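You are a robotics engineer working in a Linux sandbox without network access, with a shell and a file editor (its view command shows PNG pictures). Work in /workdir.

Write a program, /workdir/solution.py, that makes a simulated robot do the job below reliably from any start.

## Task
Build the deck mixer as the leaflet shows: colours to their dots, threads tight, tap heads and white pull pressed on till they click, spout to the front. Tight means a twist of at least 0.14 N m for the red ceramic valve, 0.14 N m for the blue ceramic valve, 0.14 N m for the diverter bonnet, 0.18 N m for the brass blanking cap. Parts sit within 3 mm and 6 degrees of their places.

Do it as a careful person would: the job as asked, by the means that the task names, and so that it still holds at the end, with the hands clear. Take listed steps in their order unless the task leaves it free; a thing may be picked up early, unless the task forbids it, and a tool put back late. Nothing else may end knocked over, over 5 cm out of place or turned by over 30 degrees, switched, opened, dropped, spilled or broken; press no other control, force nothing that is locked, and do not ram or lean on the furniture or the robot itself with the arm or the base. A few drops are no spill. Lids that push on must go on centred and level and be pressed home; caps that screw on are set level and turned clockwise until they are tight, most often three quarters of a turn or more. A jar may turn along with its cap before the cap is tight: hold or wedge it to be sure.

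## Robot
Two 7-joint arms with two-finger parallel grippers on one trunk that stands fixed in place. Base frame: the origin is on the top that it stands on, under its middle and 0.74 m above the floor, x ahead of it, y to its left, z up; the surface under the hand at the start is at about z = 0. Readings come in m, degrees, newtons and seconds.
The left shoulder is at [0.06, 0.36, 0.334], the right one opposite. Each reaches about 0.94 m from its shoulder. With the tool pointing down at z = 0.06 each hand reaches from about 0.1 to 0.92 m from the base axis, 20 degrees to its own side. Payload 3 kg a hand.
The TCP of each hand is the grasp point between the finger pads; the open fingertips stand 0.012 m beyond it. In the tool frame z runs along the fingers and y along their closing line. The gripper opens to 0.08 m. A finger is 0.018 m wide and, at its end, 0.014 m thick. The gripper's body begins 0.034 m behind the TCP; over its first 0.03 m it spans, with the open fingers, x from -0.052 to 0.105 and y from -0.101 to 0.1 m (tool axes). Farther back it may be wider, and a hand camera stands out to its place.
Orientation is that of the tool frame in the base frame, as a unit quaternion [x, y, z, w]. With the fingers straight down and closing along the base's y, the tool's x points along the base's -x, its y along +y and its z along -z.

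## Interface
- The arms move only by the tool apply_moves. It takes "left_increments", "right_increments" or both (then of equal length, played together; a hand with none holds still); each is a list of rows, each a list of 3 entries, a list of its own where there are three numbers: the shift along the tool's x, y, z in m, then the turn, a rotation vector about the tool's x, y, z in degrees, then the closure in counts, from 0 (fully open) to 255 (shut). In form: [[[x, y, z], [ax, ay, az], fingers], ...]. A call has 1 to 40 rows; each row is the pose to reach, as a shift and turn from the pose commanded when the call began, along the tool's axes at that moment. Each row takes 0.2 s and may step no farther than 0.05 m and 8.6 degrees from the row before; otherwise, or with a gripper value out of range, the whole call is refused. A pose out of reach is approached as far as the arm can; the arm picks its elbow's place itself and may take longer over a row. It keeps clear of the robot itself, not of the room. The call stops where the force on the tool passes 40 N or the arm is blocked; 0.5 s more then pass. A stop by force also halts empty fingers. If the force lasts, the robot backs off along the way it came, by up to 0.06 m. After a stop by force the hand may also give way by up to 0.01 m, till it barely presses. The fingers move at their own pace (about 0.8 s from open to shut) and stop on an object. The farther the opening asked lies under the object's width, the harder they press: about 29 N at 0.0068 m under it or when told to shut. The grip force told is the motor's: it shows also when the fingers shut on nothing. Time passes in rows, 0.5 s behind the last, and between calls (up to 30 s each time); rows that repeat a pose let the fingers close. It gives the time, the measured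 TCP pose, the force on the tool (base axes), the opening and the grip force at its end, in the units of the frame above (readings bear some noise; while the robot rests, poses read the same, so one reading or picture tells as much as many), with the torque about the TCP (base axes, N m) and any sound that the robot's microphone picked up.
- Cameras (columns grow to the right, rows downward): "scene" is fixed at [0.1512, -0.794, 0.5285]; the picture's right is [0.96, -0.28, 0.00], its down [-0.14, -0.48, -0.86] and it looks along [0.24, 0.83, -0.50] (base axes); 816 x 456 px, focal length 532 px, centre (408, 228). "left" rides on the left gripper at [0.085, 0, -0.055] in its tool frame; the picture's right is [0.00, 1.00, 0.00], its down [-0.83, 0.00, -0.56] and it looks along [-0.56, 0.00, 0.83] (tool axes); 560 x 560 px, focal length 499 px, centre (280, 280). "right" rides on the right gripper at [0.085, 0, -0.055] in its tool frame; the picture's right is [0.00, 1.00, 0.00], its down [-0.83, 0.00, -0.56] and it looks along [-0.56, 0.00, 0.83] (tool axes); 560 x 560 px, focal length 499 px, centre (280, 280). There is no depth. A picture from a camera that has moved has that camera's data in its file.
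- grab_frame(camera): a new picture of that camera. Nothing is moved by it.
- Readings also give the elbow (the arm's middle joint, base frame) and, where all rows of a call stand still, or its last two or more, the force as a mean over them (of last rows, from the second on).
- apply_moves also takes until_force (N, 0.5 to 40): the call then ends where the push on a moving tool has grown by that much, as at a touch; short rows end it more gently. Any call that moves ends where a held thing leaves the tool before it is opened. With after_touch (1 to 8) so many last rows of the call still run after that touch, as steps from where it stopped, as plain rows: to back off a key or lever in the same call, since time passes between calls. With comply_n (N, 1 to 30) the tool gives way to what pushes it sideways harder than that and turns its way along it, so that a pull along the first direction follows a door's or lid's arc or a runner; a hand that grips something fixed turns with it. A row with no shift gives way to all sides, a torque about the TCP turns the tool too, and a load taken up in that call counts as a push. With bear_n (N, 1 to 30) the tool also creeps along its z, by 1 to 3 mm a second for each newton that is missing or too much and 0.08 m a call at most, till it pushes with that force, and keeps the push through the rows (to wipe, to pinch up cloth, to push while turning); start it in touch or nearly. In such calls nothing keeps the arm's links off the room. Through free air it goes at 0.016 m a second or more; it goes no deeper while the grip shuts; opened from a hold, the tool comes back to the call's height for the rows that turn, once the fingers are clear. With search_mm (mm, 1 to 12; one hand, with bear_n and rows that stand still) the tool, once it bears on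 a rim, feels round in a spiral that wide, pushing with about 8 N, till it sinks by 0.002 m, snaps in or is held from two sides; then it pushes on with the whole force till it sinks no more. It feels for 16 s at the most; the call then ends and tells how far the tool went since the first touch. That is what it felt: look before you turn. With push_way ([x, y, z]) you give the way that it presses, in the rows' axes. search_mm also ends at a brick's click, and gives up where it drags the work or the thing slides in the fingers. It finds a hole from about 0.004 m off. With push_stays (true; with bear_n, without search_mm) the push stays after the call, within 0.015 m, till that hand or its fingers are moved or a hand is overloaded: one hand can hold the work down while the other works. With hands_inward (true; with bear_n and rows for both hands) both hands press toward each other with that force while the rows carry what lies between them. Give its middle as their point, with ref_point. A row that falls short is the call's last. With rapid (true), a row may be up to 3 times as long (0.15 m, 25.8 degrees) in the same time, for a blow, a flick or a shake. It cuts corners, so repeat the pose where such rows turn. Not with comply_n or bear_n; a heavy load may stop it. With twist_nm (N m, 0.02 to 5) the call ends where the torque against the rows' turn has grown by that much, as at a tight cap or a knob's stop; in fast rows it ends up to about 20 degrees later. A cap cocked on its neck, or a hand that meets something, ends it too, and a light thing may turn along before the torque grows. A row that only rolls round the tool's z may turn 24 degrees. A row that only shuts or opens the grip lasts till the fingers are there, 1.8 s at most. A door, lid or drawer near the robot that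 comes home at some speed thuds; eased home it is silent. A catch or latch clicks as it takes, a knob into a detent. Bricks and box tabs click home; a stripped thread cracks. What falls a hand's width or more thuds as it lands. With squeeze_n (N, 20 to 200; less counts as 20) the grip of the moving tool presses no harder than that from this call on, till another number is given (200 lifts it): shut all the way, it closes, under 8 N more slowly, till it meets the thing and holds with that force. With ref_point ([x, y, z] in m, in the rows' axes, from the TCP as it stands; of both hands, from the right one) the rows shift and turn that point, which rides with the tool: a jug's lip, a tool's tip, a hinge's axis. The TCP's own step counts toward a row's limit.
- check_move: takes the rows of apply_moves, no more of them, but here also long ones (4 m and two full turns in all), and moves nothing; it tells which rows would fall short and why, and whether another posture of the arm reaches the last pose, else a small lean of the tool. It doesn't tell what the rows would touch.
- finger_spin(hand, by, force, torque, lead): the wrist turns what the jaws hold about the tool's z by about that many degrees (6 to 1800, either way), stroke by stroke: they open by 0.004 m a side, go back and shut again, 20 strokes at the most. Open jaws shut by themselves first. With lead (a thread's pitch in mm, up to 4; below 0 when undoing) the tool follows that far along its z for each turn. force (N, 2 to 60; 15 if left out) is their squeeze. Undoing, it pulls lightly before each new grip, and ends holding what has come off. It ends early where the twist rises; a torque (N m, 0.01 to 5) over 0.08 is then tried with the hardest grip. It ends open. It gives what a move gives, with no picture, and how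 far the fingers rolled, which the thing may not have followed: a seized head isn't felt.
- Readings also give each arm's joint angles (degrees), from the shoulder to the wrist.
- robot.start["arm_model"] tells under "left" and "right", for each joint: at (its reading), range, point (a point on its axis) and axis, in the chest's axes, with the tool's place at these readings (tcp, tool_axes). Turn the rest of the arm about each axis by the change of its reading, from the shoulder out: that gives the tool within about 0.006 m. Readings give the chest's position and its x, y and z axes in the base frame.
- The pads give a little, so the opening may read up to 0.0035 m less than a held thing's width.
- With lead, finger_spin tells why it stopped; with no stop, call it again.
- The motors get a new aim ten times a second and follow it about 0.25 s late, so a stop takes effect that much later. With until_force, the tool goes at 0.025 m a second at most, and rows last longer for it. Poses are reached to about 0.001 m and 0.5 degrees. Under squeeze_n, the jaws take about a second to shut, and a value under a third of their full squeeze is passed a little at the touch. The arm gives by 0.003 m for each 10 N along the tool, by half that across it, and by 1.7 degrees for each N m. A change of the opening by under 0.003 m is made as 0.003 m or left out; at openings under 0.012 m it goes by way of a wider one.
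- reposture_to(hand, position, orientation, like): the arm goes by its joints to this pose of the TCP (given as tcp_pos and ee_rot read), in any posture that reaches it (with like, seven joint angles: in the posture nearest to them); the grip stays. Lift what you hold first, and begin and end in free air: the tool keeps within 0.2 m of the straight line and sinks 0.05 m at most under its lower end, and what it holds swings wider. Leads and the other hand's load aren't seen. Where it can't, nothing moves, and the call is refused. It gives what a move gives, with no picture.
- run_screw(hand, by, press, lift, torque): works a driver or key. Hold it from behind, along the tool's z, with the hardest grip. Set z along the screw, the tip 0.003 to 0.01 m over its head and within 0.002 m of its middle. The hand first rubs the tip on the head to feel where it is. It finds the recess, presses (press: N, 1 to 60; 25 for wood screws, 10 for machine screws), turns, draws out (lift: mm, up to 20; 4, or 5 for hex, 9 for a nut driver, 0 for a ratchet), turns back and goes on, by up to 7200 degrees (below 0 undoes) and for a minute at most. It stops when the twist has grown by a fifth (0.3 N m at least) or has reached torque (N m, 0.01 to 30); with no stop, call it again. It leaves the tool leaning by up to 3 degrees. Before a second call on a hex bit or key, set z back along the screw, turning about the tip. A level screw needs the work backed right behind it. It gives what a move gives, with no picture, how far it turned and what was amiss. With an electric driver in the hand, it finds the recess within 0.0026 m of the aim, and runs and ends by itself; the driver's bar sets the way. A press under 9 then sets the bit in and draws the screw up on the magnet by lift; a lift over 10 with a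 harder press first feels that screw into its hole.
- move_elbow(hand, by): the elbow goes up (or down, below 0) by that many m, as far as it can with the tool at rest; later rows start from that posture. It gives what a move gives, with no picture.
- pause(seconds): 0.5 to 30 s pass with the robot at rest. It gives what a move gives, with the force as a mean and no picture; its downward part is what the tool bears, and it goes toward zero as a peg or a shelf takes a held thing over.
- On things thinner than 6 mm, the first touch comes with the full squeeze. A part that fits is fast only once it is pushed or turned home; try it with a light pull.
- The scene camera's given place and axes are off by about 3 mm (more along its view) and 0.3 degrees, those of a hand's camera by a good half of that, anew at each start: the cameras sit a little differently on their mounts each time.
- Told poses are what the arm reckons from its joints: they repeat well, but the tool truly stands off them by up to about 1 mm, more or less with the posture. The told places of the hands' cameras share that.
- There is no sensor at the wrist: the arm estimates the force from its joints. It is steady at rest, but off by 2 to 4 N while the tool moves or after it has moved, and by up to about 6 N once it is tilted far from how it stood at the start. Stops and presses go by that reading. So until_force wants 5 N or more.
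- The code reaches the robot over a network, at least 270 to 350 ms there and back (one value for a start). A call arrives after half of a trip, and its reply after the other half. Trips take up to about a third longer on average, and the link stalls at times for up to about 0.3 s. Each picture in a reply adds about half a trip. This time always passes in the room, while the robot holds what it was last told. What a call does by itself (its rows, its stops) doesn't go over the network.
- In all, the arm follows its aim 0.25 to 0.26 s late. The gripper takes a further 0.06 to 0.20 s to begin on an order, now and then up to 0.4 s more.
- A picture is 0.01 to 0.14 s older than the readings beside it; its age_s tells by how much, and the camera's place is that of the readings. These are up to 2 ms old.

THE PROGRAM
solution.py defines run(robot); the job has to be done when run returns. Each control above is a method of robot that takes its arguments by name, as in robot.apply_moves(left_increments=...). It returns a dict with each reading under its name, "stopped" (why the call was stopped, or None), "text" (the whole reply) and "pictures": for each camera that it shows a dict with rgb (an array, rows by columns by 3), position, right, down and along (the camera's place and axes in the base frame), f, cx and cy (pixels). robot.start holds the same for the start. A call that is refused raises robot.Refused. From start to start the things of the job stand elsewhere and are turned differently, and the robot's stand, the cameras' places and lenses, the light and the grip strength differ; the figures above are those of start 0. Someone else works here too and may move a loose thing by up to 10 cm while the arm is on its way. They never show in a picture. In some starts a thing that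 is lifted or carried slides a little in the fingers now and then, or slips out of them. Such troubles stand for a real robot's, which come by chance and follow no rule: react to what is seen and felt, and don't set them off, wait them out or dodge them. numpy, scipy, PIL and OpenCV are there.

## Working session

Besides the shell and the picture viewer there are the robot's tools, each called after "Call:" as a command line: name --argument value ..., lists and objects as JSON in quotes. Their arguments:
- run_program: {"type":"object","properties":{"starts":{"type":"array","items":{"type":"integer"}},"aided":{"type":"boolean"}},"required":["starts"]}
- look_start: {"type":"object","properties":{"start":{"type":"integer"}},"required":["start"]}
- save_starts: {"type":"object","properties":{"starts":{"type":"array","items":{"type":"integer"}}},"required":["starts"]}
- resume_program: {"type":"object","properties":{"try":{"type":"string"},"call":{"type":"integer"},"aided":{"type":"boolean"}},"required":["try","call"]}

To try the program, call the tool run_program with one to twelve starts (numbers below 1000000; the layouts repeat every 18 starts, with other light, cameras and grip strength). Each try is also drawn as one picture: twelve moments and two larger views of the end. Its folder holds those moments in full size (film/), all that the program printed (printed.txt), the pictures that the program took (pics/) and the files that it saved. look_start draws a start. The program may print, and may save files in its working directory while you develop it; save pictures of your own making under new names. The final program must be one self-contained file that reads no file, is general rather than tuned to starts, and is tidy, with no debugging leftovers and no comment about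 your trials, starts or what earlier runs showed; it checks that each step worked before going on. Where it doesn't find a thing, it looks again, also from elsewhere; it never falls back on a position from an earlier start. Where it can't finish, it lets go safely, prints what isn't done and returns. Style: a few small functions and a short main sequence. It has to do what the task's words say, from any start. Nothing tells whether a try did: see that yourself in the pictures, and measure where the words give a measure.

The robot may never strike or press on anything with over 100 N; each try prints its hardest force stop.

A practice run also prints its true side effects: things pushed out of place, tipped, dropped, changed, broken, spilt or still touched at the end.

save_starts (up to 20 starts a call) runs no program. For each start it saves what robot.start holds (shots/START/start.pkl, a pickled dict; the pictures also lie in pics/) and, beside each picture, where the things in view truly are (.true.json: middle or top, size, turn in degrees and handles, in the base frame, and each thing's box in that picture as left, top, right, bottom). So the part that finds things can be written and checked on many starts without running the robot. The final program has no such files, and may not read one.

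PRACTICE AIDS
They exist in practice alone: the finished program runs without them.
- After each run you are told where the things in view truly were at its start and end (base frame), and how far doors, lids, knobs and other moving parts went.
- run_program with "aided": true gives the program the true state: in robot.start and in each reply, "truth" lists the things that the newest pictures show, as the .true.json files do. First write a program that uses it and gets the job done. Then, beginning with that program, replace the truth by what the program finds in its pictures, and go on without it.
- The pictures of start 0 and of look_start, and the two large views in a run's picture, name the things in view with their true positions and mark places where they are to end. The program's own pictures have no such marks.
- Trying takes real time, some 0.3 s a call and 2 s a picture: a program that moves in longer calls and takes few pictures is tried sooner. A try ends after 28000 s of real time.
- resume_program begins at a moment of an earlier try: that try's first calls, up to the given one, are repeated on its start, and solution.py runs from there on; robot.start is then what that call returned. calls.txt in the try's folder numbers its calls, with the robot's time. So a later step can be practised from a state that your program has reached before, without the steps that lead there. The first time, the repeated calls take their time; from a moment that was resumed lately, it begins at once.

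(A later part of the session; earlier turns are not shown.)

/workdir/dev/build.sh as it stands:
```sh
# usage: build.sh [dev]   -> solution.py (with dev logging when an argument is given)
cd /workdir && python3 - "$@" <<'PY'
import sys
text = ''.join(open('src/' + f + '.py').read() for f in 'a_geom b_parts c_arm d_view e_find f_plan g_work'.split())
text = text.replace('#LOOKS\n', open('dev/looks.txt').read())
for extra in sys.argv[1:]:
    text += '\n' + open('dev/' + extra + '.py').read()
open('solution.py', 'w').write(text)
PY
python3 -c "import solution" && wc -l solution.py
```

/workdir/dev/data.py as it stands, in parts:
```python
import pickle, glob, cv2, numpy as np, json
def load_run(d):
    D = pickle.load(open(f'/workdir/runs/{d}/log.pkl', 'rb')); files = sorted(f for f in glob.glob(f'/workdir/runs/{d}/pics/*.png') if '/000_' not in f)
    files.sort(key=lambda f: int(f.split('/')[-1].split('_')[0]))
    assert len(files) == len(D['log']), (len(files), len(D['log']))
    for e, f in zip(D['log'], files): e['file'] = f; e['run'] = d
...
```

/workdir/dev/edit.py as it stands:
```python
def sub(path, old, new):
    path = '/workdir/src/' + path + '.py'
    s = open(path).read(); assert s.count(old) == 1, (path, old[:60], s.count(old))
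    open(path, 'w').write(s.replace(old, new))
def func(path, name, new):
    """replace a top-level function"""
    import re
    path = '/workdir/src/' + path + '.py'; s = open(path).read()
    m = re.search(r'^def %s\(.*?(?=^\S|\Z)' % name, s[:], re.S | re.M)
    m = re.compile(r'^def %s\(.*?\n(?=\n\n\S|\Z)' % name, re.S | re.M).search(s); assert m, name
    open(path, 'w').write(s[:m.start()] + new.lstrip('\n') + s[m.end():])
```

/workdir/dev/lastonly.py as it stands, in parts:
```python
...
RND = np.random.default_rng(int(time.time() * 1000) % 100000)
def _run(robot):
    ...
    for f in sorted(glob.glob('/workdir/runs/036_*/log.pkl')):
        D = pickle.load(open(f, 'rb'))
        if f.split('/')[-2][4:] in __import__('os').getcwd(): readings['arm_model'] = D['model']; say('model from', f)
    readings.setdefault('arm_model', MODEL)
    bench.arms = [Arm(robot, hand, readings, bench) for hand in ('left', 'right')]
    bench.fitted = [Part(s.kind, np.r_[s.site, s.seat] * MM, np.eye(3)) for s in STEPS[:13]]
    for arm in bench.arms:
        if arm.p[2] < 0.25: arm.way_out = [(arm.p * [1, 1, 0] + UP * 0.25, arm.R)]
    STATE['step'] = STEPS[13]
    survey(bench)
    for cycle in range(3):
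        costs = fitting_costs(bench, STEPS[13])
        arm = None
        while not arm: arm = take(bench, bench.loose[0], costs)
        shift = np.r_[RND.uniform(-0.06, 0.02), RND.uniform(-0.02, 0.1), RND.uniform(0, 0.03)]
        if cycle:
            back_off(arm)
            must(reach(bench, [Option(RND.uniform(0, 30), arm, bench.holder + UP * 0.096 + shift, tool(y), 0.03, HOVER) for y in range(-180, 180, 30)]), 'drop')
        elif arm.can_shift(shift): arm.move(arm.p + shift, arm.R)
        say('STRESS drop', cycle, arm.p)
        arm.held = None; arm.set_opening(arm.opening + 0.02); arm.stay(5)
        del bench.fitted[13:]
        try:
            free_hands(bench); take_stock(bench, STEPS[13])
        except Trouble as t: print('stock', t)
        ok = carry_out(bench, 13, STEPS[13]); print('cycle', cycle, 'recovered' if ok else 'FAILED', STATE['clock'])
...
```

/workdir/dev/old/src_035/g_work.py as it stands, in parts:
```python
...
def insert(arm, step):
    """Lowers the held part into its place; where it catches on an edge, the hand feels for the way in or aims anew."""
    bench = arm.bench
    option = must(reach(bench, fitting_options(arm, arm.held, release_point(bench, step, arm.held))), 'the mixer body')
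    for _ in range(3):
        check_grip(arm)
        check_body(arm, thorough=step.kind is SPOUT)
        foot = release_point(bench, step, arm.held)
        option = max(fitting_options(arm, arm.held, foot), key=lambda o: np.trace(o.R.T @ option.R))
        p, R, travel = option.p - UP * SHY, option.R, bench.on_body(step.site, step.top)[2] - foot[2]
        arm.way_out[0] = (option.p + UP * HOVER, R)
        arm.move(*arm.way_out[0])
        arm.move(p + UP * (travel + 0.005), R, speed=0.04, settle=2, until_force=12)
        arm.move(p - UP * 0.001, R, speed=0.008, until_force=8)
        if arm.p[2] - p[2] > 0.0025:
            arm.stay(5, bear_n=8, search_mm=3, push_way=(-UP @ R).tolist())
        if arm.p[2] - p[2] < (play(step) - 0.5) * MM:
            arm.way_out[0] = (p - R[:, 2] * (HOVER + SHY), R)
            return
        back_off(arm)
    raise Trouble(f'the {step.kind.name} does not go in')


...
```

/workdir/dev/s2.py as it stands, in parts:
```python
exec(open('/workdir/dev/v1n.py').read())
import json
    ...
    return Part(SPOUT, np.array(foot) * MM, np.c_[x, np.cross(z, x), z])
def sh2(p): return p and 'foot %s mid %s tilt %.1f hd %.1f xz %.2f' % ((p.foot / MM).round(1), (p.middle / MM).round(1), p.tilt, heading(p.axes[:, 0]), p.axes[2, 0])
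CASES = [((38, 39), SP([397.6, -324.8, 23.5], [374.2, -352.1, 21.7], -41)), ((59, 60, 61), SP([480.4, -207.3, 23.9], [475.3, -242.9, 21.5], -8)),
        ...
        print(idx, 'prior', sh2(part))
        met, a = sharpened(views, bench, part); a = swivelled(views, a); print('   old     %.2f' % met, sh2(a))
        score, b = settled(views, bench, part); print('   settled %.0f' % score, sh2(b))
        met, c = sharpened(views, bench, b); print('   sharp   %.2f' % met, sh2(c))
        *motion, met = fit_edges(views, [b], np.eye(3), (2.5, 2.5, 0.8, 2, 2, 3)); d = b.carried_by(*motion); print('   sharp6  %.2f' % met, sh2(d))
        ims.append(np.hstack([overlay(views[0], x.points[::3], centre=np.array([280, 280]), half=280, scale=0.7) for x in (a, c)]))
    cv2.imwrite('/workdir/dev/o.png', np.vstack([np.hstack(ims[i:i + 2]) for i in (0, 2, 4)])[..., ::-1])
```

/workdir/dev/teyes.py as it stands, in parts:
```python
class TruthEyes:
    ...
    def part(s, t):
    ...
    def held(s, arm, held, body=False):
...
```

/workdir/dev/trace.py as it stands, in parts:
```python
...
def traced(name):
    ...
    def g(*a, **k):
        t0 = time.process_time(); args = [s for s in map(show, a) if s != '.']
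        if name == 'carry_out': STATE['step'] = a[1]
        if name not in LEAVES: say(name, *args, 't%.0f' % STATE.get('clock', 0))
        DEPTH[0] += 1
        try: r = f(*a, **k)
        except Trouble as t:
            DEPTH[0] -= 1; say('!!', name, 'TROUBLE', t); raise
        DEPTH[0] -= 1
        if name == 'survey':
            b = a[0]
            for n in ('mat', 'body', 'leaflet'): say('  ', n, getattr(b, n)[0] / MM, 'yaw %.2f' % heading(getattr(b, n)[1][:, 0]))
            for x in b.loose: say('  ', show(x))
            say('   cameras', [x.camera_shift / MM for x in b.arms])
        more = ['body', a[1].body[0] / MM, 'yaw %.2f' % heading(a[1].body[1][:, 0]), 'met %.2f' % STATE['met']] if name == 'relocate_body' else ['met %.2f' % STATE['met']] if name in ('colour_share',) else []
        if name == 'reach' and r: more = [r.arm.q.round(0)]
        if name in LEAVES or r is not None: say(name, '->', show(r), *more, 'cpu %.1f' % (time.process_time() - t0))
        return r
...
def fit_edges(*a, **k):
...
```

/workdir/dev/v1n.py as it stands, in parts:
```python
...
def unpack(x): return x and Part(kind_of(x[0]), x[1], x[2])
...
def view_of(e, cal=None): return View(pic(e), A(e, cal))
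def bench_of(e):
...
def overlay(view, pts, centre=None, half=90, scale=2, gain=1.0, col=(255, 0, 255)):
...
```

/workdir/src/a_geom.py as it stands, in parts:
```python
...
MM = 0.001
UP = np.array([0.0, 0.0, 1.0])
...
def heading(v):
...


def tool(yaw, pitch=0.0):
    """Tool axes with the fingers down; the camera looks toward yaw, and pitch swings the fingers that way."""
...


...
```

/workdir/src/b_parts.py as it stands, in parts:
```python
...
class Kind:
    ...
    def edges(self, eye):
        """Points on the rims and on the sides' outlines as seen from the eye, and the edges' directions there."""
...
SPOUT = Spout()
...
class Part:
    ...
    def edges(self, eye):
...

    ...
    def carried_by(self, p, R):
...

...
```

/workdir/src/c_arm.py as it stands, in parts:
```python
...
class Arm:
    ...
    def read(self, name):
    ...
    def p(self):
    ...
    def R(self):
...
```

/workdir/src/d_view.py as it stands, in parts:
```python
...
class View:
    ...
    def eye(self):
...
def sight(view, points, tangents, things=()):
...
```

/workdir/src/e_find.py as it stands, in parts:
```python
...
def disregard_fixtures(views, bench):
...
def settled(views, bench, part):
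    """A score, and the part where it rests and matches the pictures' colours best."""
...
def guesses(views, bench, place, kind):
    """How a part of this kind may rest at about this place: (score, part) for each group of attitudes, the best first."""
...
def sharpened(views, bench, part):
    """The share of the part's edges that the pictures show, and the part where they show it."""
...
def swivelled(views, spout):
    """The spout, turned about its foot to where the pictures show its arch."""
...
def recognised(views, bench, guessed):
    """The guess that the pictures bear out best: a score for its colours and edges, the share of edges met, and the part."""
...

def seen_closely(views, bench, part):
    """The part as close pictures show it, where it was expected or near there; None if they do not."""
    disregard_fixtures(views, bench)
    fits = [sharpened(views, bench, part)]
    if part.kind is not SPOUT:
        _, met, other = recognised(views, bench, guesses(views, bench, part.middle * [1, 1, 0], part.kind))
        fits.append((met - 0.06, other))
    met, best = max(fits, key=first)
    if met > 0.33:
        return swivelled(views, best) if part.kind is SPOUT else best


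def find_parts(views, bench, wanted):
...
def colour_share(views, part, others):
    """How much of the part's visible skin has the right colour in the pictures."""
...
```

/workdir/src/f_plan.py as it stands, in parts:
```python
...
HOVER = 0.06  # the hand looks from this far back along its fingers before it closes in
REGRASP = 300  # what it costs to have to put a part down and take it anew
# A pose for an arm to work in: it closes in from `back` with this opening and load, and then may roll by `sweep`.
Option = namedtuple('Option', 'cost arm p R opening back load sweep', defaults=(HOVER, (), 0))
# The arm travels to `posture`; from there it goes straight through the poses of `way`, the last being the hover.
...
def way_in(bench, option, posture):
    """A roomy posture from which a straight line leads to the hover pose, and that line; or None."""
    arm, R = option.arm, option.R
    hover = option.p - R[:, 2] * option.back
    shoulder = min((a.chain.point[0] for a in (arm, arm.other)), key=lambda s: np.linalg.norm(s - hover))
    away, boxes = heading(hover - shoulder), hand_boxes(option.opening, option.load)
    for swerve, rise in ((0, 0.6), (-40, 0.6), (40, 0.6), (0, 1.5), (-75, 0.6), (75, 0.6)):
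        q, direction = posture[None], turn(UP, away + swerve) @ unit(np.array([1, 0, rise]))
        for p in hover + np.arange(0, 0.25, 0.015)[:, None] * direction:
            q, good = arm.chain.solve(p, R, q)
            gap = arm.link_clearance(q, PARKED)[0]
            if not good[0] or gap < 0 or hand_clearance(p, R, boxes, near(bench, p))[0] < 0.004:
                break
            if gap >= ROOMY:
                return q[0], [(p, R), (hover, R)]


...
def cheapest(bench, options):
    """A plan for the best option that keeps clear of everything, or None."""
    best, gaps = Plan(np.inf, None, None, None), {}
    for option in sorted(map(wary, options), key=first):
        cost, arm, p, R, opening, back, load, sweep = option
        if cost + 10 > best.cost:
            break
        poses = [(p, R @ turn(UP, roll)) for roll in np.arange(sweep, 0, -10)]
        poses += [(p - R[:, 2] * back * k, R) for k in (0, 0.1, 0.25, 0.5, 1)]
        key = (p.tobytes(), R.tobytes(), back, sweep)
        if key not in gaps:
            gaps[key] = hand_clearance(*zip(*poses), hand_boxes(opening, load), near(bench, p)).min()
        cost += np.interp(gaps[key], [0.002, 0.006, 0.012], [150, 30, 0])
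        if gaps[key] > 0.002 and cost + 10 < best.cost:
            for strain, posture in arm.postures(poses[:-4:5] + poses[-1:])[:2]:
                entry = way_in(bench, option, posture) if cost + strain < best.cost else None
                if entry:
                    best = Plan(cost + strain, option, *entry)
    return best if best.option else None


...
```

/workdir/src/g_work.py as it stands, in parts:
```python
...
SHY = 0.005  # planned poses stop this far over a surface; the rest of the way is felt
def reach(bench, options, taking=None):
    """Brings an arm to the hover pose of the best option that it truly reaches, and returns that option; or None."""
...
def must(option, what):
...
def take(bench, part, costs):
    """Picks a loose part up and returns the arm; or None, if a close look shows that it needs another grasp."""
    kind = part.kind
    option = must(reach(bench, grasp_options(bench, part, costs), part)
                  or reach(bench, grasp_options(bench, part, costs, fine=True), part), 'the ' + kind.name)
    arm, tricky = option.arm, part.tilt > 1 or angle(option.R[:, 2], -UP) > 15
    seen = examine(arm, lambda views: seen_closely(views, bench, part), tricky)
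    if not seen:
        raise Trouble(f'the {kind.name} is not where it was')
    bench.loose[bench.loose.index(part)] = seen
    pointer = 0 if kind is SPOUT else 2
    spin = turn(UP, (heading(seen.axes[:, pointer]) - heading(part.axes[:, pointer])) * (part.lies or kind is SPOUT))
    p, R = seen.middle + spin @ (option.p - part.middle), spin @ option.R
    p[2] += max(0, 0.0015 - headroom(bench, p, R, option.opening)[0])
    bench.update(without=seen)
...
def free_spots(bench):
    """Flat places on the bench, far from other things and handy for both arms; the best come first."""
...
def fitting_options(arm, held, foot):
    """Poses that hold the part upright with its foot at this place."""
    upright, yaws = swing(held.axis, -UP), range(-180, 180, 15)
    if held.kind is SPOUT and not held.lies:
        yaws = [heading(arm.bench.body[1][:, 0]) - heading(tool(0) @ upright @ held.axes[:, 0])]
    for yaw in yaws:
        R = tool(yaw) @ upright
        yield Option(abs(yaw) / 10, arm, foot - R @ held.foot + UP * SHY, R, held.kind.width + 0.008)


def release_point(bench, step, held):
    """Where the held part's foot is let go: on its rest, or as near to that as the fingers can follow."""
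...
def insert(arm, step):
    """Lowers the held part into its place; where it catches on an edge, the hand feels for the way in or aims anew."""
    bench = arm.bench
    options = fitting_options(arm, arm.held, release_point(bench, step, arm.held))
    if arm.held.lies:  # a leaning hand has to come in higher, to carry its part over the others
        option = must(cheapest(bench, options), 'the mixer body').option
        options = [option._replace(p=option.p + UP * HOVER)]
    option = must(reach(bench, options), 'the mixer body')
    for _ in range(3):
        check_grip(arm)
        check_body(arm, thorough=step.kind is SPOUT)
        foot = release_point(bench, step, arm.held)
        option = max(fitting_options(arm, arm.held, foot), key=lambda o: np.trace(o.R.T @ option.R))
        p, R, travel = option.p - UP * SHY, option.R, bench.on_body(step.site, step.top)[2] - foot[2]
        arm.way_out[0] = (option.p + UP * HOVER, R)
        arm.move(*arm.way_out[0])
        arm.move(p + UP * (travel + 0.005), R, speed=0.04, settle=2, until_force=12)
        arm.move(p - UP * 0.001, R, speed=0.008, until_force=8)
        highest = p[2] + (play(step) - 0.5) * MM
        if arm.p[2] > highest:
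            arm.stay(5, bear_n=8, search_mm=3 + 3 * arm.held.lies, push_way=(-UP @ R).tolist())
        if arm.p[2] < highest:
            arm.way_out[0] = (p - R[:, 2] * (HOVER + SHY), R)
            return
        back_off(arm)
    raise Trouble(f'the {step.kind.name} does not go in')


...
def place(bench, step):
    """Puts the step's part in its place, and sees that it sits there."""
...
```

```bash
cd /workdir && cp -r src dev/old/src_037 && python3 - <<'EOF'
exec(open('/workdir/dev/edit.py').read())
func('e_find', 'seen_closely', '''def seen_closely(views, bench, part):
    """The part as close pictures show it, where it was expected or near there; None if they do not."""
    disregard_fixtures(views, bench)
    spout = part.kind is SPOUT
    fits = [sharpened(views, bench, settled(views, bench, part)[1] if spout and part.lies else part)]
    if not spout:
        _, met, other = recognised(views, bench, guesses(views, bench, part.middle * [1, 1, 0], part.kind))
        fits.append((met - 0.06, other))
    met, best = max(fits, key=first)
    if met > 0.33:
        return swivelled(views, best) if spout and not part.lies else best
''')
sub('f_plan', '''# A pose for an arm to work in: it closes in from `back` with this opening and load, and then may roll by `sweep`.
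Option = namedtuple('Option', 'cost arm p R opening back load sweep', defaults=(HOVER, (), 0))''',
'''# A pose for an arm to work in. It closes in from `back` with this opening and load, sinks by `rise`, and may roll by `sweep`.
Option = namedtuple('Option', 'cost arm p R opening back load sweep rise', defaults=(HOVER, (), 0, 0))''')
sub('f_plan', "hover = option.p - R[:, 2] * option.back\n", "hover = option.p + UP * option.rise - R[:, 2] * option.back\n")
sub('f_plan', "cost, arm, p, R, opening, back, load, sweep = option", "cost, arm, p, R, opening, back, load, sweep, rise = option")
sub('f_plan', "poses += [(p - R[:, 2] * back * k, R) for k in (0, 0.1, 0.25, 0.5, 1)]",
    "poses += [(p + UP * rise * (k > 0) - R[:, 2] * back * k, R) for k in (0, 0.1, 0.25, 0.5, 1)]")
sub('g_work', '''    """Poses that hold the part upright with its foot at this place."""''',
 '''    """Poses that hold the part upright with its foot at this place; a leaning hand brings it in over the others."""''')
sub('g_work', "UP * SHY, R, held.kind.width + 0.008)", "UP * SHY, R, held.kind.width + 0.008, rise=HOVER * held.lies)")
sub('g_work', '''    options = fitting_options(arm, arm.held, release_point(bench, step, arm.held))
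    if arm.held.lies:  # a leaning hand has to come in higher, to carry its part over the others
        option = must(cheapest(bench, options), 'the mixer body').option
        options = [option._replace(p=option.p + UP * HOVER)]
    option = must(reach(bench, options), 'the mixer body')
''', '''    option = must(reach(bench, fitting_options(arm, arm.held, release_point(bench, step, arm.held))), 'the mixer body')
''')
sub('g_work', "search_mm=3 + 3 * arm.held.lies", "search_mm=6 if arm.held.lies else 3")
EOF
sed -i "s/STATE\['step'\] = STEPS\[13\]/STATE['step'] = 13/" dev/lastonly.py; sed -i "s/STATE\['step'\] = a\[1\]/STATE['step'] = a[1] if isinstance(a[1], int) else 0/" dev/trace.py
grep -n "way_out\[0\] = (option" src/g_work.py; cat dev/dry.sh
```

```text
276:        arm.way_out[0] = (option.p + UP * HOVER, R)
cd /workdir; export OMP_NUM_THREADS=1 OPENBLAS_NUM_THREADS=1
timeout 560 python3 -u dev/fake.py $1 > /tmp/f1.txt 2>&1 &
timeout 560 python3 -u dev/fake.py $2 > /tmp/f2.txt 2>&1; wait
cat /tmp/f1.txt /tmp/f2.txt
```

```bash
cd /workdir && python3 - <<'EOF'
s = open('dev/lastonly.py').read()
s = s.replace("""            must(reach(bench, [Option(RND.uniform(0, 30), arm, bench.holder + UP * 0.096 + shift, tool(y), 0.03, HOVER) for y in range(-180, 180, 30)]), 'drop')""",
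"""            spot = free_spots(bench)[RND.integers(6)]
            must(reach(bench, [Option(RND.uniform(0, 30), arm, spot + UP * h, tool(y), 0.03, 0.01, arm.load) for y in range(-180, 180, 30) for h in (0.13, 0.15)]), 'drop')""")
open('dev/lastonly.py', 'w').write(s)
EOF
sh dev/build.sh trace && sh dev/dry.sh "10" "16" | tail -20; sh dev/build.sh trace lastonly
```

```text
1887 solution.py
=== layout 10
The mixer is built.
=== done 10 clock 1296 cpu 78
=== layout 16
The mixer is built.
=== done 16 clock 1294 cpu 113
1925 solution.py
```

Call:
resume_program --try "036_start184" --call 1135

```text
start 184: the program ran to its end; ended at 3999 s after 980 calls; force stops 0; side effects: none; picture: runs/038_start184/film.png
truly, at the start (base frame, m): chrome mixer body middle [0.266, -0.045, 0.034], turned -90.0 degrees; black seat seal middle [0.179, 0.165, 0.011], turned -172.0 degrees; chrome shroud middle [0.264, 0.159, 0.025], turned 33.0 degrees; black seat seal middle [0.205, -0.23, 0.011], turned -90.0 degrees; chrome shroud middle [0.389, -0.282, 0.025], turned 15.0 degrees; diverter piston middle [0.375, -0.101, 0.028], turned -24.0 degrees; green check valve middle [0.405, -0.209, 0.018], turned 37.0 degrees; swivel spout middle [0.341, -0.35, 0.068], turned -90.0 degrees; red ceramic valve middle [0.328, -0.463, 0.013], turned 151.0 degrees; red tap head middle [0.28, 0.24, 0.019], turned -90.0 degrees; blue ceramic valve middle [0.183, 0.301, 0.019], turned 126.0 degrees; blue tap head middle [0.205, -0.365, 0.019], turned -90.0 degrees; diverter bonnet middle [0.447, 0.226, 0.012], turned 116.0 degrees; white diverter pull middle [0.385, 0.24, 0.015], turned -176.0 degrees; brass blanking cap middle [0.365, 0.039, 0.017], turned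 42.0 degrees; mixer leaflet middle [0.559, -0.05, 0.133], turned -89.0 degrees
truly, at the end (base frame, m): chrome mixer body middle [0.266, -0.045, 0.034], turned -91.0 degrees; chrome shroud middle [0.251, 0.055, 0.055], turned -27.0 degrees; chrome shroud middle [0.248, -0.145, 0.055], turned 135.0 degrees; swivel spout middle [0.433, 0.11, 0.024], turned 156.0 degrees; red tap head middle [0.251, 0.055, 0.091], turned 179.0 degrees; blue tap head middle [0.249, -0.145, 0.091], turned 101.0 degrees; diverter bonnet middle [0.292, -0.009, 0.052], turned 117.0 degrees; white diverter pull middle [0.293, -0.009, 0.08], turned 154.0 degrees; brass blanking cap middle [0.291, -0.081, 0.053], turned 149.0 degrees
cycle 0 recovered 2807.8
swivel spout: the swivel spout is not where it was
swivel spout: the swivel spout is not where it was
swivel spout: the swivel spout is not where it was
swivel spout: the swivel spout is not where it was
swivel spout: the swivel spout is not where it was
swivel spout: the swivel spout is not where it was
swivel spout: the swivel spout is not where it was
swivel spout: the swivel spout is not where it was
swivel spout: the swivel spout is not where it was
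cycle 1 FAILED 3984.5
```

```bash
cd /workdir; grep -v '^\s*met' runs/038*/trace.txt | grep -vE "colour_share|relocate_body|pic [0-9]+ " | cut -c1-210 | head -190
```

```text
model from /workdir/runs/036_start184/log.pkl
survey t0
   mat [295.9495 -45.9112  -0.    ] yaw 0.09
   body [250.7183 -45.252    0.    ] yaw -0.58
   leaflet [461.4459 -52.0532   0.    ] yaw 1.18
   <swivel spout foot [ 392.1 -350.6    6.6] mid [ 390.  -350.6   42.6] tilt 3.3 hd -2>
   cameras [array([-1.7235,  0.17  ,  2.9635]), array([-0.958 ,  1.3375,  2.2587])]
fitting_costs -> {'left': 1.0, 'right': 44.1926} cpu 0.1
take <swivel spout foot [ 392.1 -350.6    6.6] mid [ 390.  -350.6   42.6] tilt 3.3 hd -2> {'left': 1.0, 'right': 44.1926} t2308
  reach -> <c1 left p [ 381.9 -350.3   97.2] yaw -2 lean 3> [69. 54. -4. 62. -0. 63. 65.] cpu 0.2
  seen_closely -> <swivel spout foot [ 390.6 -350.4    6.6] mid [ 388.6 -350.4   42.6] tilt 3.3 hd 1> cpu 0.2
        t2346 l apply {'until_force': 10} [ 379.9 -350.4  101.1] yaw 0.8 F [ 0.3 -1.3  0.6] Tz 0.23 w 0.0401 g 0.1  
        t2348 l apply {'until_force': 10} [ 380.5 -349.9   97.2] yaw 0.8 F [-0.4 -1.8 -0.4] Tz 0.01 w 0.0401 g 0.2  
  close_in -> None cpu 0.0
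      t2350 l apply {'squeeze_n': 30} [ 380.5 -349.9   97.2] yaw 0.7 F [ 0.6 -2.1  0.2] Tz 0.01 w 0.0211 g 27.9  
  check_grip left <swivel spout foot [-4.3 -0.6 91. ] mid [-4.5 -0.6 55. ] tilt 179.6 hd -180> t2352
take -> left cpu 0.5
STRESS drop 0 [ 0.3441 -0.2883  0.1849]
free_hands t2356
take_stock swivel spout@(0, 0) t2362
  reach -> <c18 left p [250.7 -45.3 132. ] yaw 179 lean 0> [  66.   -4.   -1.  146.    0.   37. -116.] cpu 0.1
  inspect left swivel spout@(0, 0) t2372
    on_site 3 views swivel spout@(0, 0) t2381
  survey t2381
     mat [295.4402 -46.2508   0.    ] yaw -0.06
     body [250.2581 -45.3654   0.    ] yaw -0.68
     leaflet [461.7851 -52.7148   0.    ] yaw 1.38
     <swivel spout foot [ 353.1 -307.    23.5] mid [ 329.2 -333.9   21.7] tilt 92.9 hd -42>
     cameras [array([-1.9129,  0.2771,  2.799 ]), array([-0.9469,  1.2651,  2.1581])]
carry_out 13 swivel spout@(0, 0) t2444
  place swivel spout@(0, 0) t2444
    fetch swivel spout@(0, 0) t2444
      fitting_costs -> {'left': 1.0, 'right': 41.2198} cpu 0.1
      take <swivel spout foot [ 353.1 -307.    23.5] mid [ 329.2 -333.9   21.7] tilt 92.9 hd -42> {'left': 1.0, 'right': 41.2198} t2444
        reach -> <c904 left p [ 302.7 -363.8   19.6] yaw -132 lean 0> [ 51.  63.  33.  65. -33.  60. -46.] cpu 1.3
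            t2486 l apply {} [ 327.7 -387.    80. ] yaw -131.6 F [ 0.7 -0.6  0.3] Tz 0.13 w 0.035 g 0.0  left hand out of reach, approached as far as the arm can: row 2 (row 2: joint 4 at its end (1 is at the s
        seen_closely -> <swivel spout foot [ 351.3 -305.8   24. ] mid [ 326.7 -332.    21.6] tilt 93.8 hd -43> cpu 0.3
      take <swivel spout foot [ 351.3 -305.8   24. ] mid [ 326.7 -332.    21.6] tilt 93.8 hd -43> {'left': 1.0, 'right': 41.2198} t2486
              t2489 l apply {} [ 327.1 -386.8   79.8] yaw -131.5 F [ 0.6 -1.7  0.6] Tz 0.05 w 0.035 g 0.1  left hand out of reach, approached as far as the arm can: row 1 (row 1: joint 4 at its end (1 is at the
              t2490 l apply {} [ 326.  -386.4   79.2] yaw -131.5 F [-0.3 -1.1 -0.5] Tz 0.14 w 0.035 g 0.0  left hand out of reach, approached as far as the arm can: row 1 (row 1: joint 4 at its end (1 is at the
        reach -> <c935 left p [ 320.5 -338.5   21. ] yaw -133 lean 0> [ 52.  56.  24.  74. -25.  55. -52.] cpu 0.9
        seen_closely -> <swivel spout foot [ 350.6 -305.    24.5] mid [ 327.  -332.1   22. ] tilt 94.0 hd -41> cpu 0.3
              t2509 l apply {'until_force': 10} [ 321.  -339.3   25.2] yaw -131.0 F [-0.1 -2.2 -1.1] Tz 0.06 w 0.035 g 0.2  
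              t2511 l apply {'until_force': 10} [ 321.5 -338.7   21.6] yaw -131.5 F [ 1.  -1.6 -1.9] Tz 0.08 w 0.035 g 0.1  
        close_in -> None cpu 0.0
            t2514 l apply {'squeeze_n': 30} [ 321.7 -338.9   21.9] yaw -131.5 F [ 0.3 -0.9 -1.1] Tz 0.07 w 0.0205 g 27.0  
        check_grip left <swivel spout foot [44.5 -0.8 -2.8] mid [ 8.6 -0.5 -0.2] tilt 85.7 hd 90> t2516
      take -> left cpu 1.3
      put_down left {'left': 1.0, 'right': 41.2198} t2516
        reach -> None cpu 0.0
        reach -> <c389 left p [383.3 206.9  28. ] yaw -180 lean 6> [  10.    4.   14.  159.    4.   23. -159.] cpu 29.8
            t2562 l apply {'until_force': 6} [384.2 206.4  23.8] yaw -179.9 F [ 0.  -1.1 -2.5] Tz 0.26 w 0.0205 g 27.2 stopped in row 10 (left hand): the force on the tool changed by as much as was asked; the c
      take <swivel spout foot [428.7 206.5  22. ] mid [392.7 206.4  22. ] tilt 90.0 hd -90> {'left': 1.0, 'right': 41.2198} t2566
        reach -> <c300 right p [352.7 206.3  22. ] yaw 0 lean 30> [103.  40. -35. 116. -20.  22.  94.] cpu 0.8
        seen_closely -> <swivel spout foot [429.1 207.3  22.8] mid [393.1 206.2  22. ] tilt 91.3 hd -88> cpu 0.3
              t2603 r apply {'until_force': 10} [352.  204.8  25.1] yaw 1.6 F [-1.3 -0.2  1. ] Tz 0.17 w 0.0365 g 0.0  
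              t2604 r apply {'until_force': 10} [352.2 204.9  22.8] yaw 2.2 F [-0.1 -0.8  0.9] Tz 0.17 w 0.0365 g 0.1  
        close_in -> None cpu 0.0
            t2607 r apply {'squeeze_n': 30} [352.4 205.4  22.9] yaw 1.7 F [ 0.2 -2.   4.2] Tz 0.19 w 0.0207 g 27.9  
        check_grip right <swivel spout foot [-66.2  -0.6  38.7] mid [-34.7  -0.6  21.3] tilt 119.0 hd -91> t2609
      take -> right cpu 1.2
    fetch -> right cpu 34.1
    insert right swivel spout@(0, 0) t2609
      reach -> <c0 right p [252.  -45.4 117.7] yaw -0 lean 61> [ 38.  16.  -2. 124.  31.  96.  22.] cpu 0.9
      check_grip right t2620
      check_body right t2620
          t2635 r apply {'until_force': 12} [251.5 -45.5 143.1] yaw 0.0 F [ 1.1 -1.2  0.3] Tz -0.25 w 0.0207 g 27.3  
          t2640 r apply {'until_force': 8} [252.2 -45.3 112. ] yaw 0.1 F [-1.1 -0.7  0.5] Tz -0.11 w 0.0207 g 27.8  
    fetch swivel spout@(0, 0) t2644
      fitting_costs -> {'left': 1.0, 'right': 1.0} cpu 0.0
      take <swivel spout foot [250.2 -45.4  35.3] mid [250.3 -45.3  71.3] tilt 0.2 hd -87> {'left': 1.0, 'right': 1.0} t2644
        reach -> <c1 left p [250.2 -40.3 126.3] yaw -87 lean 0> [ 74.  -4. -10. 147.  -1.  36. -22.] cpu 0.3
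        seen_closely -> None cpu 0.1
        seen_closely -> <swivel spout foot [249.1 -45.2  35.3] mid [249.2 -45.2  71.3] tilt 0.2 hd -82> cpu 0.3
              t2674 l apply {'until_force': 10} [248.4 -40.4 130.5] yaw -81.8 F [ 0.6 -2.2 -0.7] Tz 0.09 w 0.0395 g 0.1  
              t2676 l apply {'until_force': 10} [248.6 -40.6 126.4] yaw -81.8 F [ 0.5 -1.8  0.2] Tz 0.04 w 0.0395 g 0.0  
        close_in -> None cpu 0.0
            t2678 l apply {'squeeze_n': 30} [248.7 -40.6 126.5] yaw -81.8 F [ 0.3 -1.6  0.4] Tz 0.06 w 0.0226 g 28.5  
        check_grip left <swivel spout foot [-5.   0.1 91.2] mid [-4.9  0.  55.2] tilt 179.7 hd 180> t2680
      take -> left cpu 0.8
    fetch -> left cpu 0.8
    insert left swivel spout@(0, 0) t2680
      reach -> <c0 left p [245.6 -45.2 132.6] yaw -1 lean 0> [ 63.  -4.   2. 147.   1.  38.  64.] cpu 0.1
      check_grip left t2689
      check_body left t2689
          t2706 l apply {'until_force': 12} [245.4 -45.2 158.1] yaw -1.0 F [ 0.4 -0.9 -3. ] Tz 0.01 w 0.0224 g 27.8  
          t2709 l apply {'until_force': 8} [245.4 -45.1 146.6] yaw -1.0 F [-0.6 -1.7 -1.2] Tz 0.07 w 0.0224 g 27.0 stopped in row 10 (left hand): the force on the tool changed by as much as was asked; the comma
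          t2728 l apply {'bear_n': 8, 'search_mm': 3} [249.4 -44.9 122.7] yaw -0.8 F [-1.2 -2.   7.1] Tz 0.09 w 0.0213 g 22.8  the left tool went since the first touch: [0.0037, 0.0002, -0.0055]
    inspect left swivel spout@(0, 0) t2732
      on_site 3 views swivel spout@(0, 0) t2741
      on_site -> <swivel spout foot [ 1.1  0.  36.9] mid [-0.8  1.  72.8] tilt 3.5 hd -17> cpu 3.6
    inspect -> <swivel spout foot [ 1.1  0.  36.9] mid [-0.8  1.  72.8] tilt 3.5 hd -17> cpu 3.6
    fetch swivel spout@(0, 0) t2741
      fitting_costs -> {'left': 1.0, 'right': 1.0} cpu 0.0
      take <swivel spout foot [251.  -44.7  37.8] mid [249.  -43.8  73.7] tilt 3.5 hd -18> {'left': 1.0, 'right': 1.0} t2741
        reach -> <c1 left p [241.2 -40.8 128.3] yaw -18 lean 4> [ 63.  -6.   4. 150.  -4.  33.  52.] cpu 0.1
        seen_closely -> <swivel spout foot [250.3 -45.   37.8] mid [248.4 -44.   73.7] tilt 3.5 hd -20> cpu 0.4
              t2763 l apply {'until_force': 10} [240.3 -40.7 133.3] yaw -20.6 F [ 0.7 -2.   0. ] Tz 0.14 w 0.0403 g 0.0  
              t2765 l apply {'until_force': 10} [241.  -40.  127.6] yaw -20.1 F [ 1.4 -1.8  0.5] Tz 0.18 w 0.0403 g 0.0  
        close_in -> None cpu 0.0
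            t2767 l apply {'squeeze_n': 30} [240.9 -40.2 127.7] yaw -20.1 F [ 1.  -2.5  0.7] Tz 0.11 w 0.0211 g 28.1  
        check_grip left <swivel spout foot [-5.  -0.3 90.4] mid [-5.  -0.4 54.4] tilt 179.8 hd -180> t2770
      take -> left cpu 0.6
    fetch -> left cpu 0.7
    insert left swivel spout@(0, 0) t2770
      reach -> <c0 left p [244.8 -44.7 132.3] yaw -1 lean 0> [ 58.  -4.   7. 147.   1.  37.  64.] cpu 0.1
      check_grip left t2775
      check_body left t2775
          t2790 l apply {'until_force': 12} [245.6 -44.8 157.5] yaw -0.8 F [-0.1 -1.7 -2.6] Tz 0.15 w 0.0211 g 27.9  
          t2795 l apply {'until_force': 8} [244.2 -44.3 127.8] yaw -0.3 F [ 0.4 -1.1  1.7] Tz 0.15 w 0.0211 g 27.3  
    inspect left swivel spout@(0, 0) t2799
      on_site 3 views swivel spout@(0, 0) t2808
      on_site -> <swivel spout foot [ 0.5 -0.2 37.9] mid [-1.6 -0.3 73.9] tilt 3.3 hd 3> cpu 3.6
    inspect -> <swivel spout foot [ 0.5 -0.2 37.9] mid [-1.6 -0.3 73.9] tilt 3.3 hd 3> cpu 3.6
  drive_home swivel spout@(0, 0) t2808
carry_out -> True cpu 53.5
fitting_costs -> {'left': 1.0, 'right': 76.1505} cpu 0.1
take <swivel spout foot [249.6 -44.9  38.7] mid [247.5 -44.8  74.6] tilt 3.3 hd -1> {'left': 1.0, 'right': 76.1505} t2808
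  reach -> <c1 left p [239.4 -44.7 129.3] yaw -1 lean 3> [ 54.  -5.  13. 149.  -2.  35.  68.] cpu 0.1
  seen_closely -> <swivel spout foot [250.1 -44.8  38.7] mid [248.1 -44.9  74.6] tilt 3.3 hd 2> cpu 0.4
        t2830 l apply {'until_force': 10} [240.1 -45.4 133.2] yaw 1.9 F [ 0.6 -1.3 -1.4] Tz 0.09 w 0.0401 g 0.1  
        t2832 l apply {'until_force': 10} [240.2 -45.5 129.1] yaw 1.9 F [-0.5 -1.9 -0.7] Tz 0.16 w 0.0401 g 0.0  
  close_in -> None cpu 0.0
      t2834 l apply {'squeeze_n': 30} [240.2 -45.5 129.1] yaw 1.9 F [-0.5 -1.7 -0.6] Tz 0.13 w 0.0211 g 28.3  
  check_grip left <swivel spout foot [-4.5  0.3 90.8] mid [-4.6  0.3 54.8] tilt 179.8 hd -180> t2836
take -> left cpu 0.6
reach -> <c1 left p [380.  45. 156.] yaw -120 lean 0> [ 48.  -0.  -4. 147.  -0.  33. -76.] cpu 0.4
STRESS drop 1 [0.3795 0.0454 0.1662]
free_hands t2850
take_stock swivel spout@(0, 0) t2855
  reach -> <c18 left p [249.6 -44.9 132.8] yaw 179 lean 0> [  58.   -4.    6.  147.    1.   38. -117.] cpu 0.1
  inspect left swivel spout@(0, 0) t2862
    on_site 3 views swivel spout@(0, 0) t2871
  survey t2871
     mat [295.5084 -46.2561   0.    ] yaw -0.04
     body [250.1481 -45.2642   0.    ] yaw -0.72
     leaflet [467.8959 -51.0361   0.    ] yaw -0.46
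     <swivel spout foot [392.5  47.7  18.4] mid [426.3  59.1  23.2] tilt 82.4 hd -73>
     cameras [array([-1.9079,  0.1946,  2.9863]), array([-0.9919,  1.1693,  2.3009])]
carry_out 13 swivel spout@(0, 0) t2937
  place swivel spout@(0, 0) t2937
    fetch swivel spout@(0, 0) t2937
      fitting_costs -> {'left': 1.0, 'right': 30.668} cpu 0.1
      take <swivel spout foot [392.5  47.7  18.4] mid [426.3  59.1  23.2] tilt 82.4 hd -73> {'left': 1.0, 'right': 30.668} t2937
        reach -> <c935 right p [434.8  61.9  24.4] yaw 19 lean 0> [ 46.  26.   3. 124.  -2.  30.  31.] cpu 0.2
        seen_closely -> None cpu 0.4
      !! take TROUBLE the swivel spout is not where it was
    !! fetch TROUBLE the swivel spout is not where it was
  !! place TROUBLE the swivel spout is not where it was
  free_hands t2968
  take_stock swivel spout@(0, 0) t2973
    reach -> <c18 left p [250.1 -45.3 132. ] yaw 179 lean 0> [  69.   -4.   -4.  147.   -1.   37. -116.] cpu 0.2
    inspect left swivel spout@(0, 0) t2991
      on_site 3 views swivel spout@(0, 0) t3000
    survey t3000
       mat [295.2822 -46.1567   0.    ] yaw -0.08
       body [249.922  -45.2823   0.    ] yaw -0.75
       leaflet [467.8175 -51.1288   0.    ] yaw -0.36
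       <swivel spout foot [392.5  47.8  18.6] mid [426.4  59.1  23.2] tilt 82.6 hd -73>
       cameras [array([-1.7554,  0.2333,  2.8576]), array([-1.0116,  1.3576,  2.4277])]
  place swivel spout@(0, 0) t3066
    fetch swivel spout@(0, 0) t3066
      fitting_costs -> {'left': 1.0, 'right': 29.7794} cpu 0.1
      take <swivel spout foot [392.5  47.8  18.6] mid [426.4  59.1  23.2] tilt 82.6 hd -73> {'left': 1.0, 'right': 29.7794} t3066
        reach -> <c935 right p [434.9  61.9  24.3] yaw 18 lean 0> [ 50.  26.  -2. 124.   2.  30.  29.] cpu 0.2
        seen_closely -> None cpu 0.3
      !! take TROUBLE the swivel spout is not where it was
    !! fetch TROUBLE the swivel spout is not where it was
  !! place TROUBLE the swivel spout is not where it was
  free_hands t3096
  take_stock swivel spout@(0, 0) t3101
    reach -> <c18 left p [249.9 -45.3 132. ] yaw 179 lean 0> [  46.   -4.   18.  147.    2.   37. -117.] cpu 0.2
    inspect left swivel spout@(0, 0) t3117
      on_site 3 views swivel spout@(0, 0) t3126
    survey t3126
       mat [295.3477 -46.269    0.    ] yaw -0.06
       body [250.0168 -45.1636   0.    ] yaw -0.73
       leaflet [467.8208 -52.0635   0.    ] yaw 0.17
       <swivel spout foot [391.6  47.5  19.9] mid [426.1  57.4  22.6] tilt 85.8 hd -75>
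       cameras [array([-1.7878,  0.2909,  2.7784]), array([-0.9678,  1.3754,  2.2412])]
  place swivel spout@(0, 0) t3190
    fetch swivel spout@(0, 0) t3190
      fitting_costs -> {'left': 1.0, 'right': 47.9295} cpu 0.1
      take <swivel spout foot [391.6  47.5  19.9] mid [426.1  57.4  22.6] tilt 85.8 hd -75> {'left': 1.0, 'right': 47.9295} t3190
        reach -> <c935 right p [434.7  59.9  23.3] yaw 16 lean 0> [ 46.  26.   3. 124.  -2.  30.  33.] cpu 0.2
        seen_closely -> None cpu 0.3
      !! take TROUBLE the swivel spout is not where it was
    !! fetch TROUBLE the swivel spout is not where it was
  !! place TROUBLE the swivel spout is not where it was
  free_hands t3222
```

View /workdir/runs/038_start184/film.png

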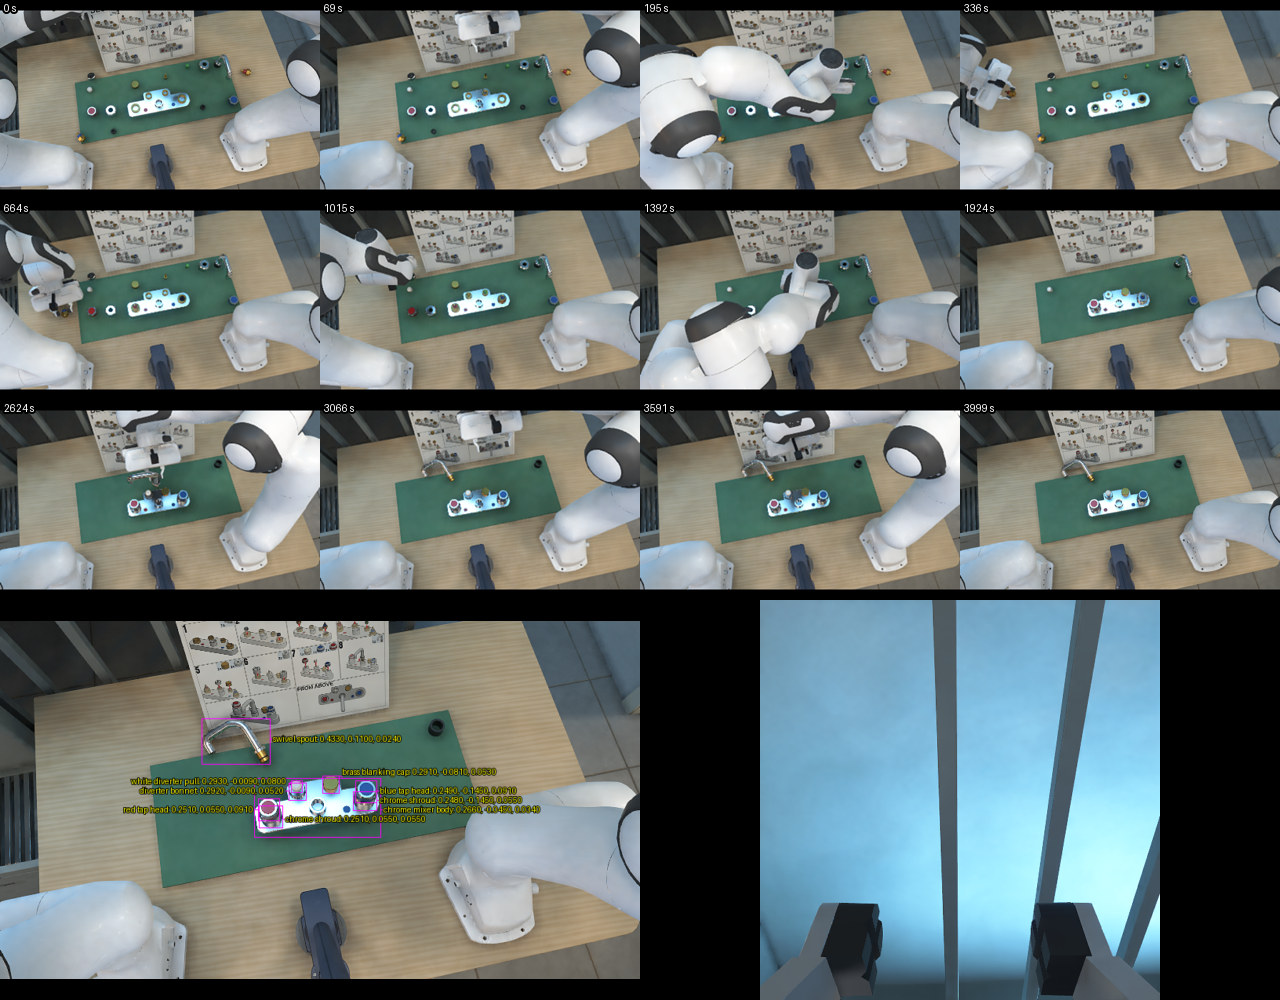

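```bash
cd /workdir && grep -nE "met [0-9.]+$|pic [0-9]+ |seen_closely" runs/038*/trace.txt | sed -n '/t296/,$p' | head -12; cat > dev/s3.py <<'EOF'
exec(open('/workdir/dev/v1n.py').read())
D = load_run('038_start184'); log = D['log']
groups, i = [], 0
while i < len(log):
    if log[i]['tag'].endswith('take') and log[i]['loose'] and unpack(log[i]['loose'][0]).lies:
        j = i
        while j < len(log) and log[j]['tag'].endswith('take') and log[j]['clock'] - log[i]['clock'] < 9: j += 1
        groups.append(range(i, j)); i = j
    else: i += 1
def sh2(p): return p and 'foot %s mid %s tilt %.1f hd %.1f xz %.2f' % ((p.foot / MM).round(1), (p.middle / MM).round(1), p.tilt, heading(p.axes[:, 0]), p.axes[2, 0])
ims = []
for g in groups[:7]:
    views = [view_of(log[i]) for i in g]; bench = bench_of(log[g[0]]); part = bench.loose[0]; disregard_fixtures(views, bench)
    print(list(g), 'prior', sh2(part))
    met, a = sharpened(views, bench, part); print('   old     %.2f' % met, sh2(a))
    score, b = settled(views, bench, part); print('   settled %.0f' % score, sh2(b), 'share %.2f' % colour_share(views, b, []))
    met, c = sharpened(views, bench, b); print('   sharp   %.2f' % met, sh2(c))
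    *motion, met = fit_edges(views, [b], np.eye(3), (2.5, 2.5, 0.8, 2, 2, 3)); d = b.carried_by(*motion); print('   sharp6  %.2f' % met, sh2(d))
    ims.append(np.hstack([overlay(views[0], np.r_[sight(views[0], *x.edges(views[0].eye), [x])[1][::2], x.foot + SPOUT.arch @ x.axes.T], centre=np.array([280, 280]), half=280, scale=1) for x in (c, d)]))
cv2.imwrite('/workdir/dev/o.png', np.vstack([ims[1], ims[3]])[..., ::-1])
EOF
python3 dev/s3.py
```

```text
228:            pic 90 t2961 []
229:            pic 91 t2965 []
230:          met 0.27
231:        seen_closely -> None cpu 0.4
239:          pic 92 t2991 []
240:          pic 93 t2993 []
241:          pic 94 t2997 []
249:      met 0.44
250:      met 0.42
251:      met 0.40
252:      met 0.40
253:      met 0.14Traceback (most recent call last):
  File "/workdir/dev/s3.py", line 2, in <module>
    D = load_run('038_start184'); log = D['log']
  File "/workdir/dev/data.py", line 5, in load_run
    assert len(files) == len(D['log']), (len(files), len(D['log']))
           ^^^^^^^^^^^^^^^^^^^^^^^^^^^
AssertionError: (269, 268)
```

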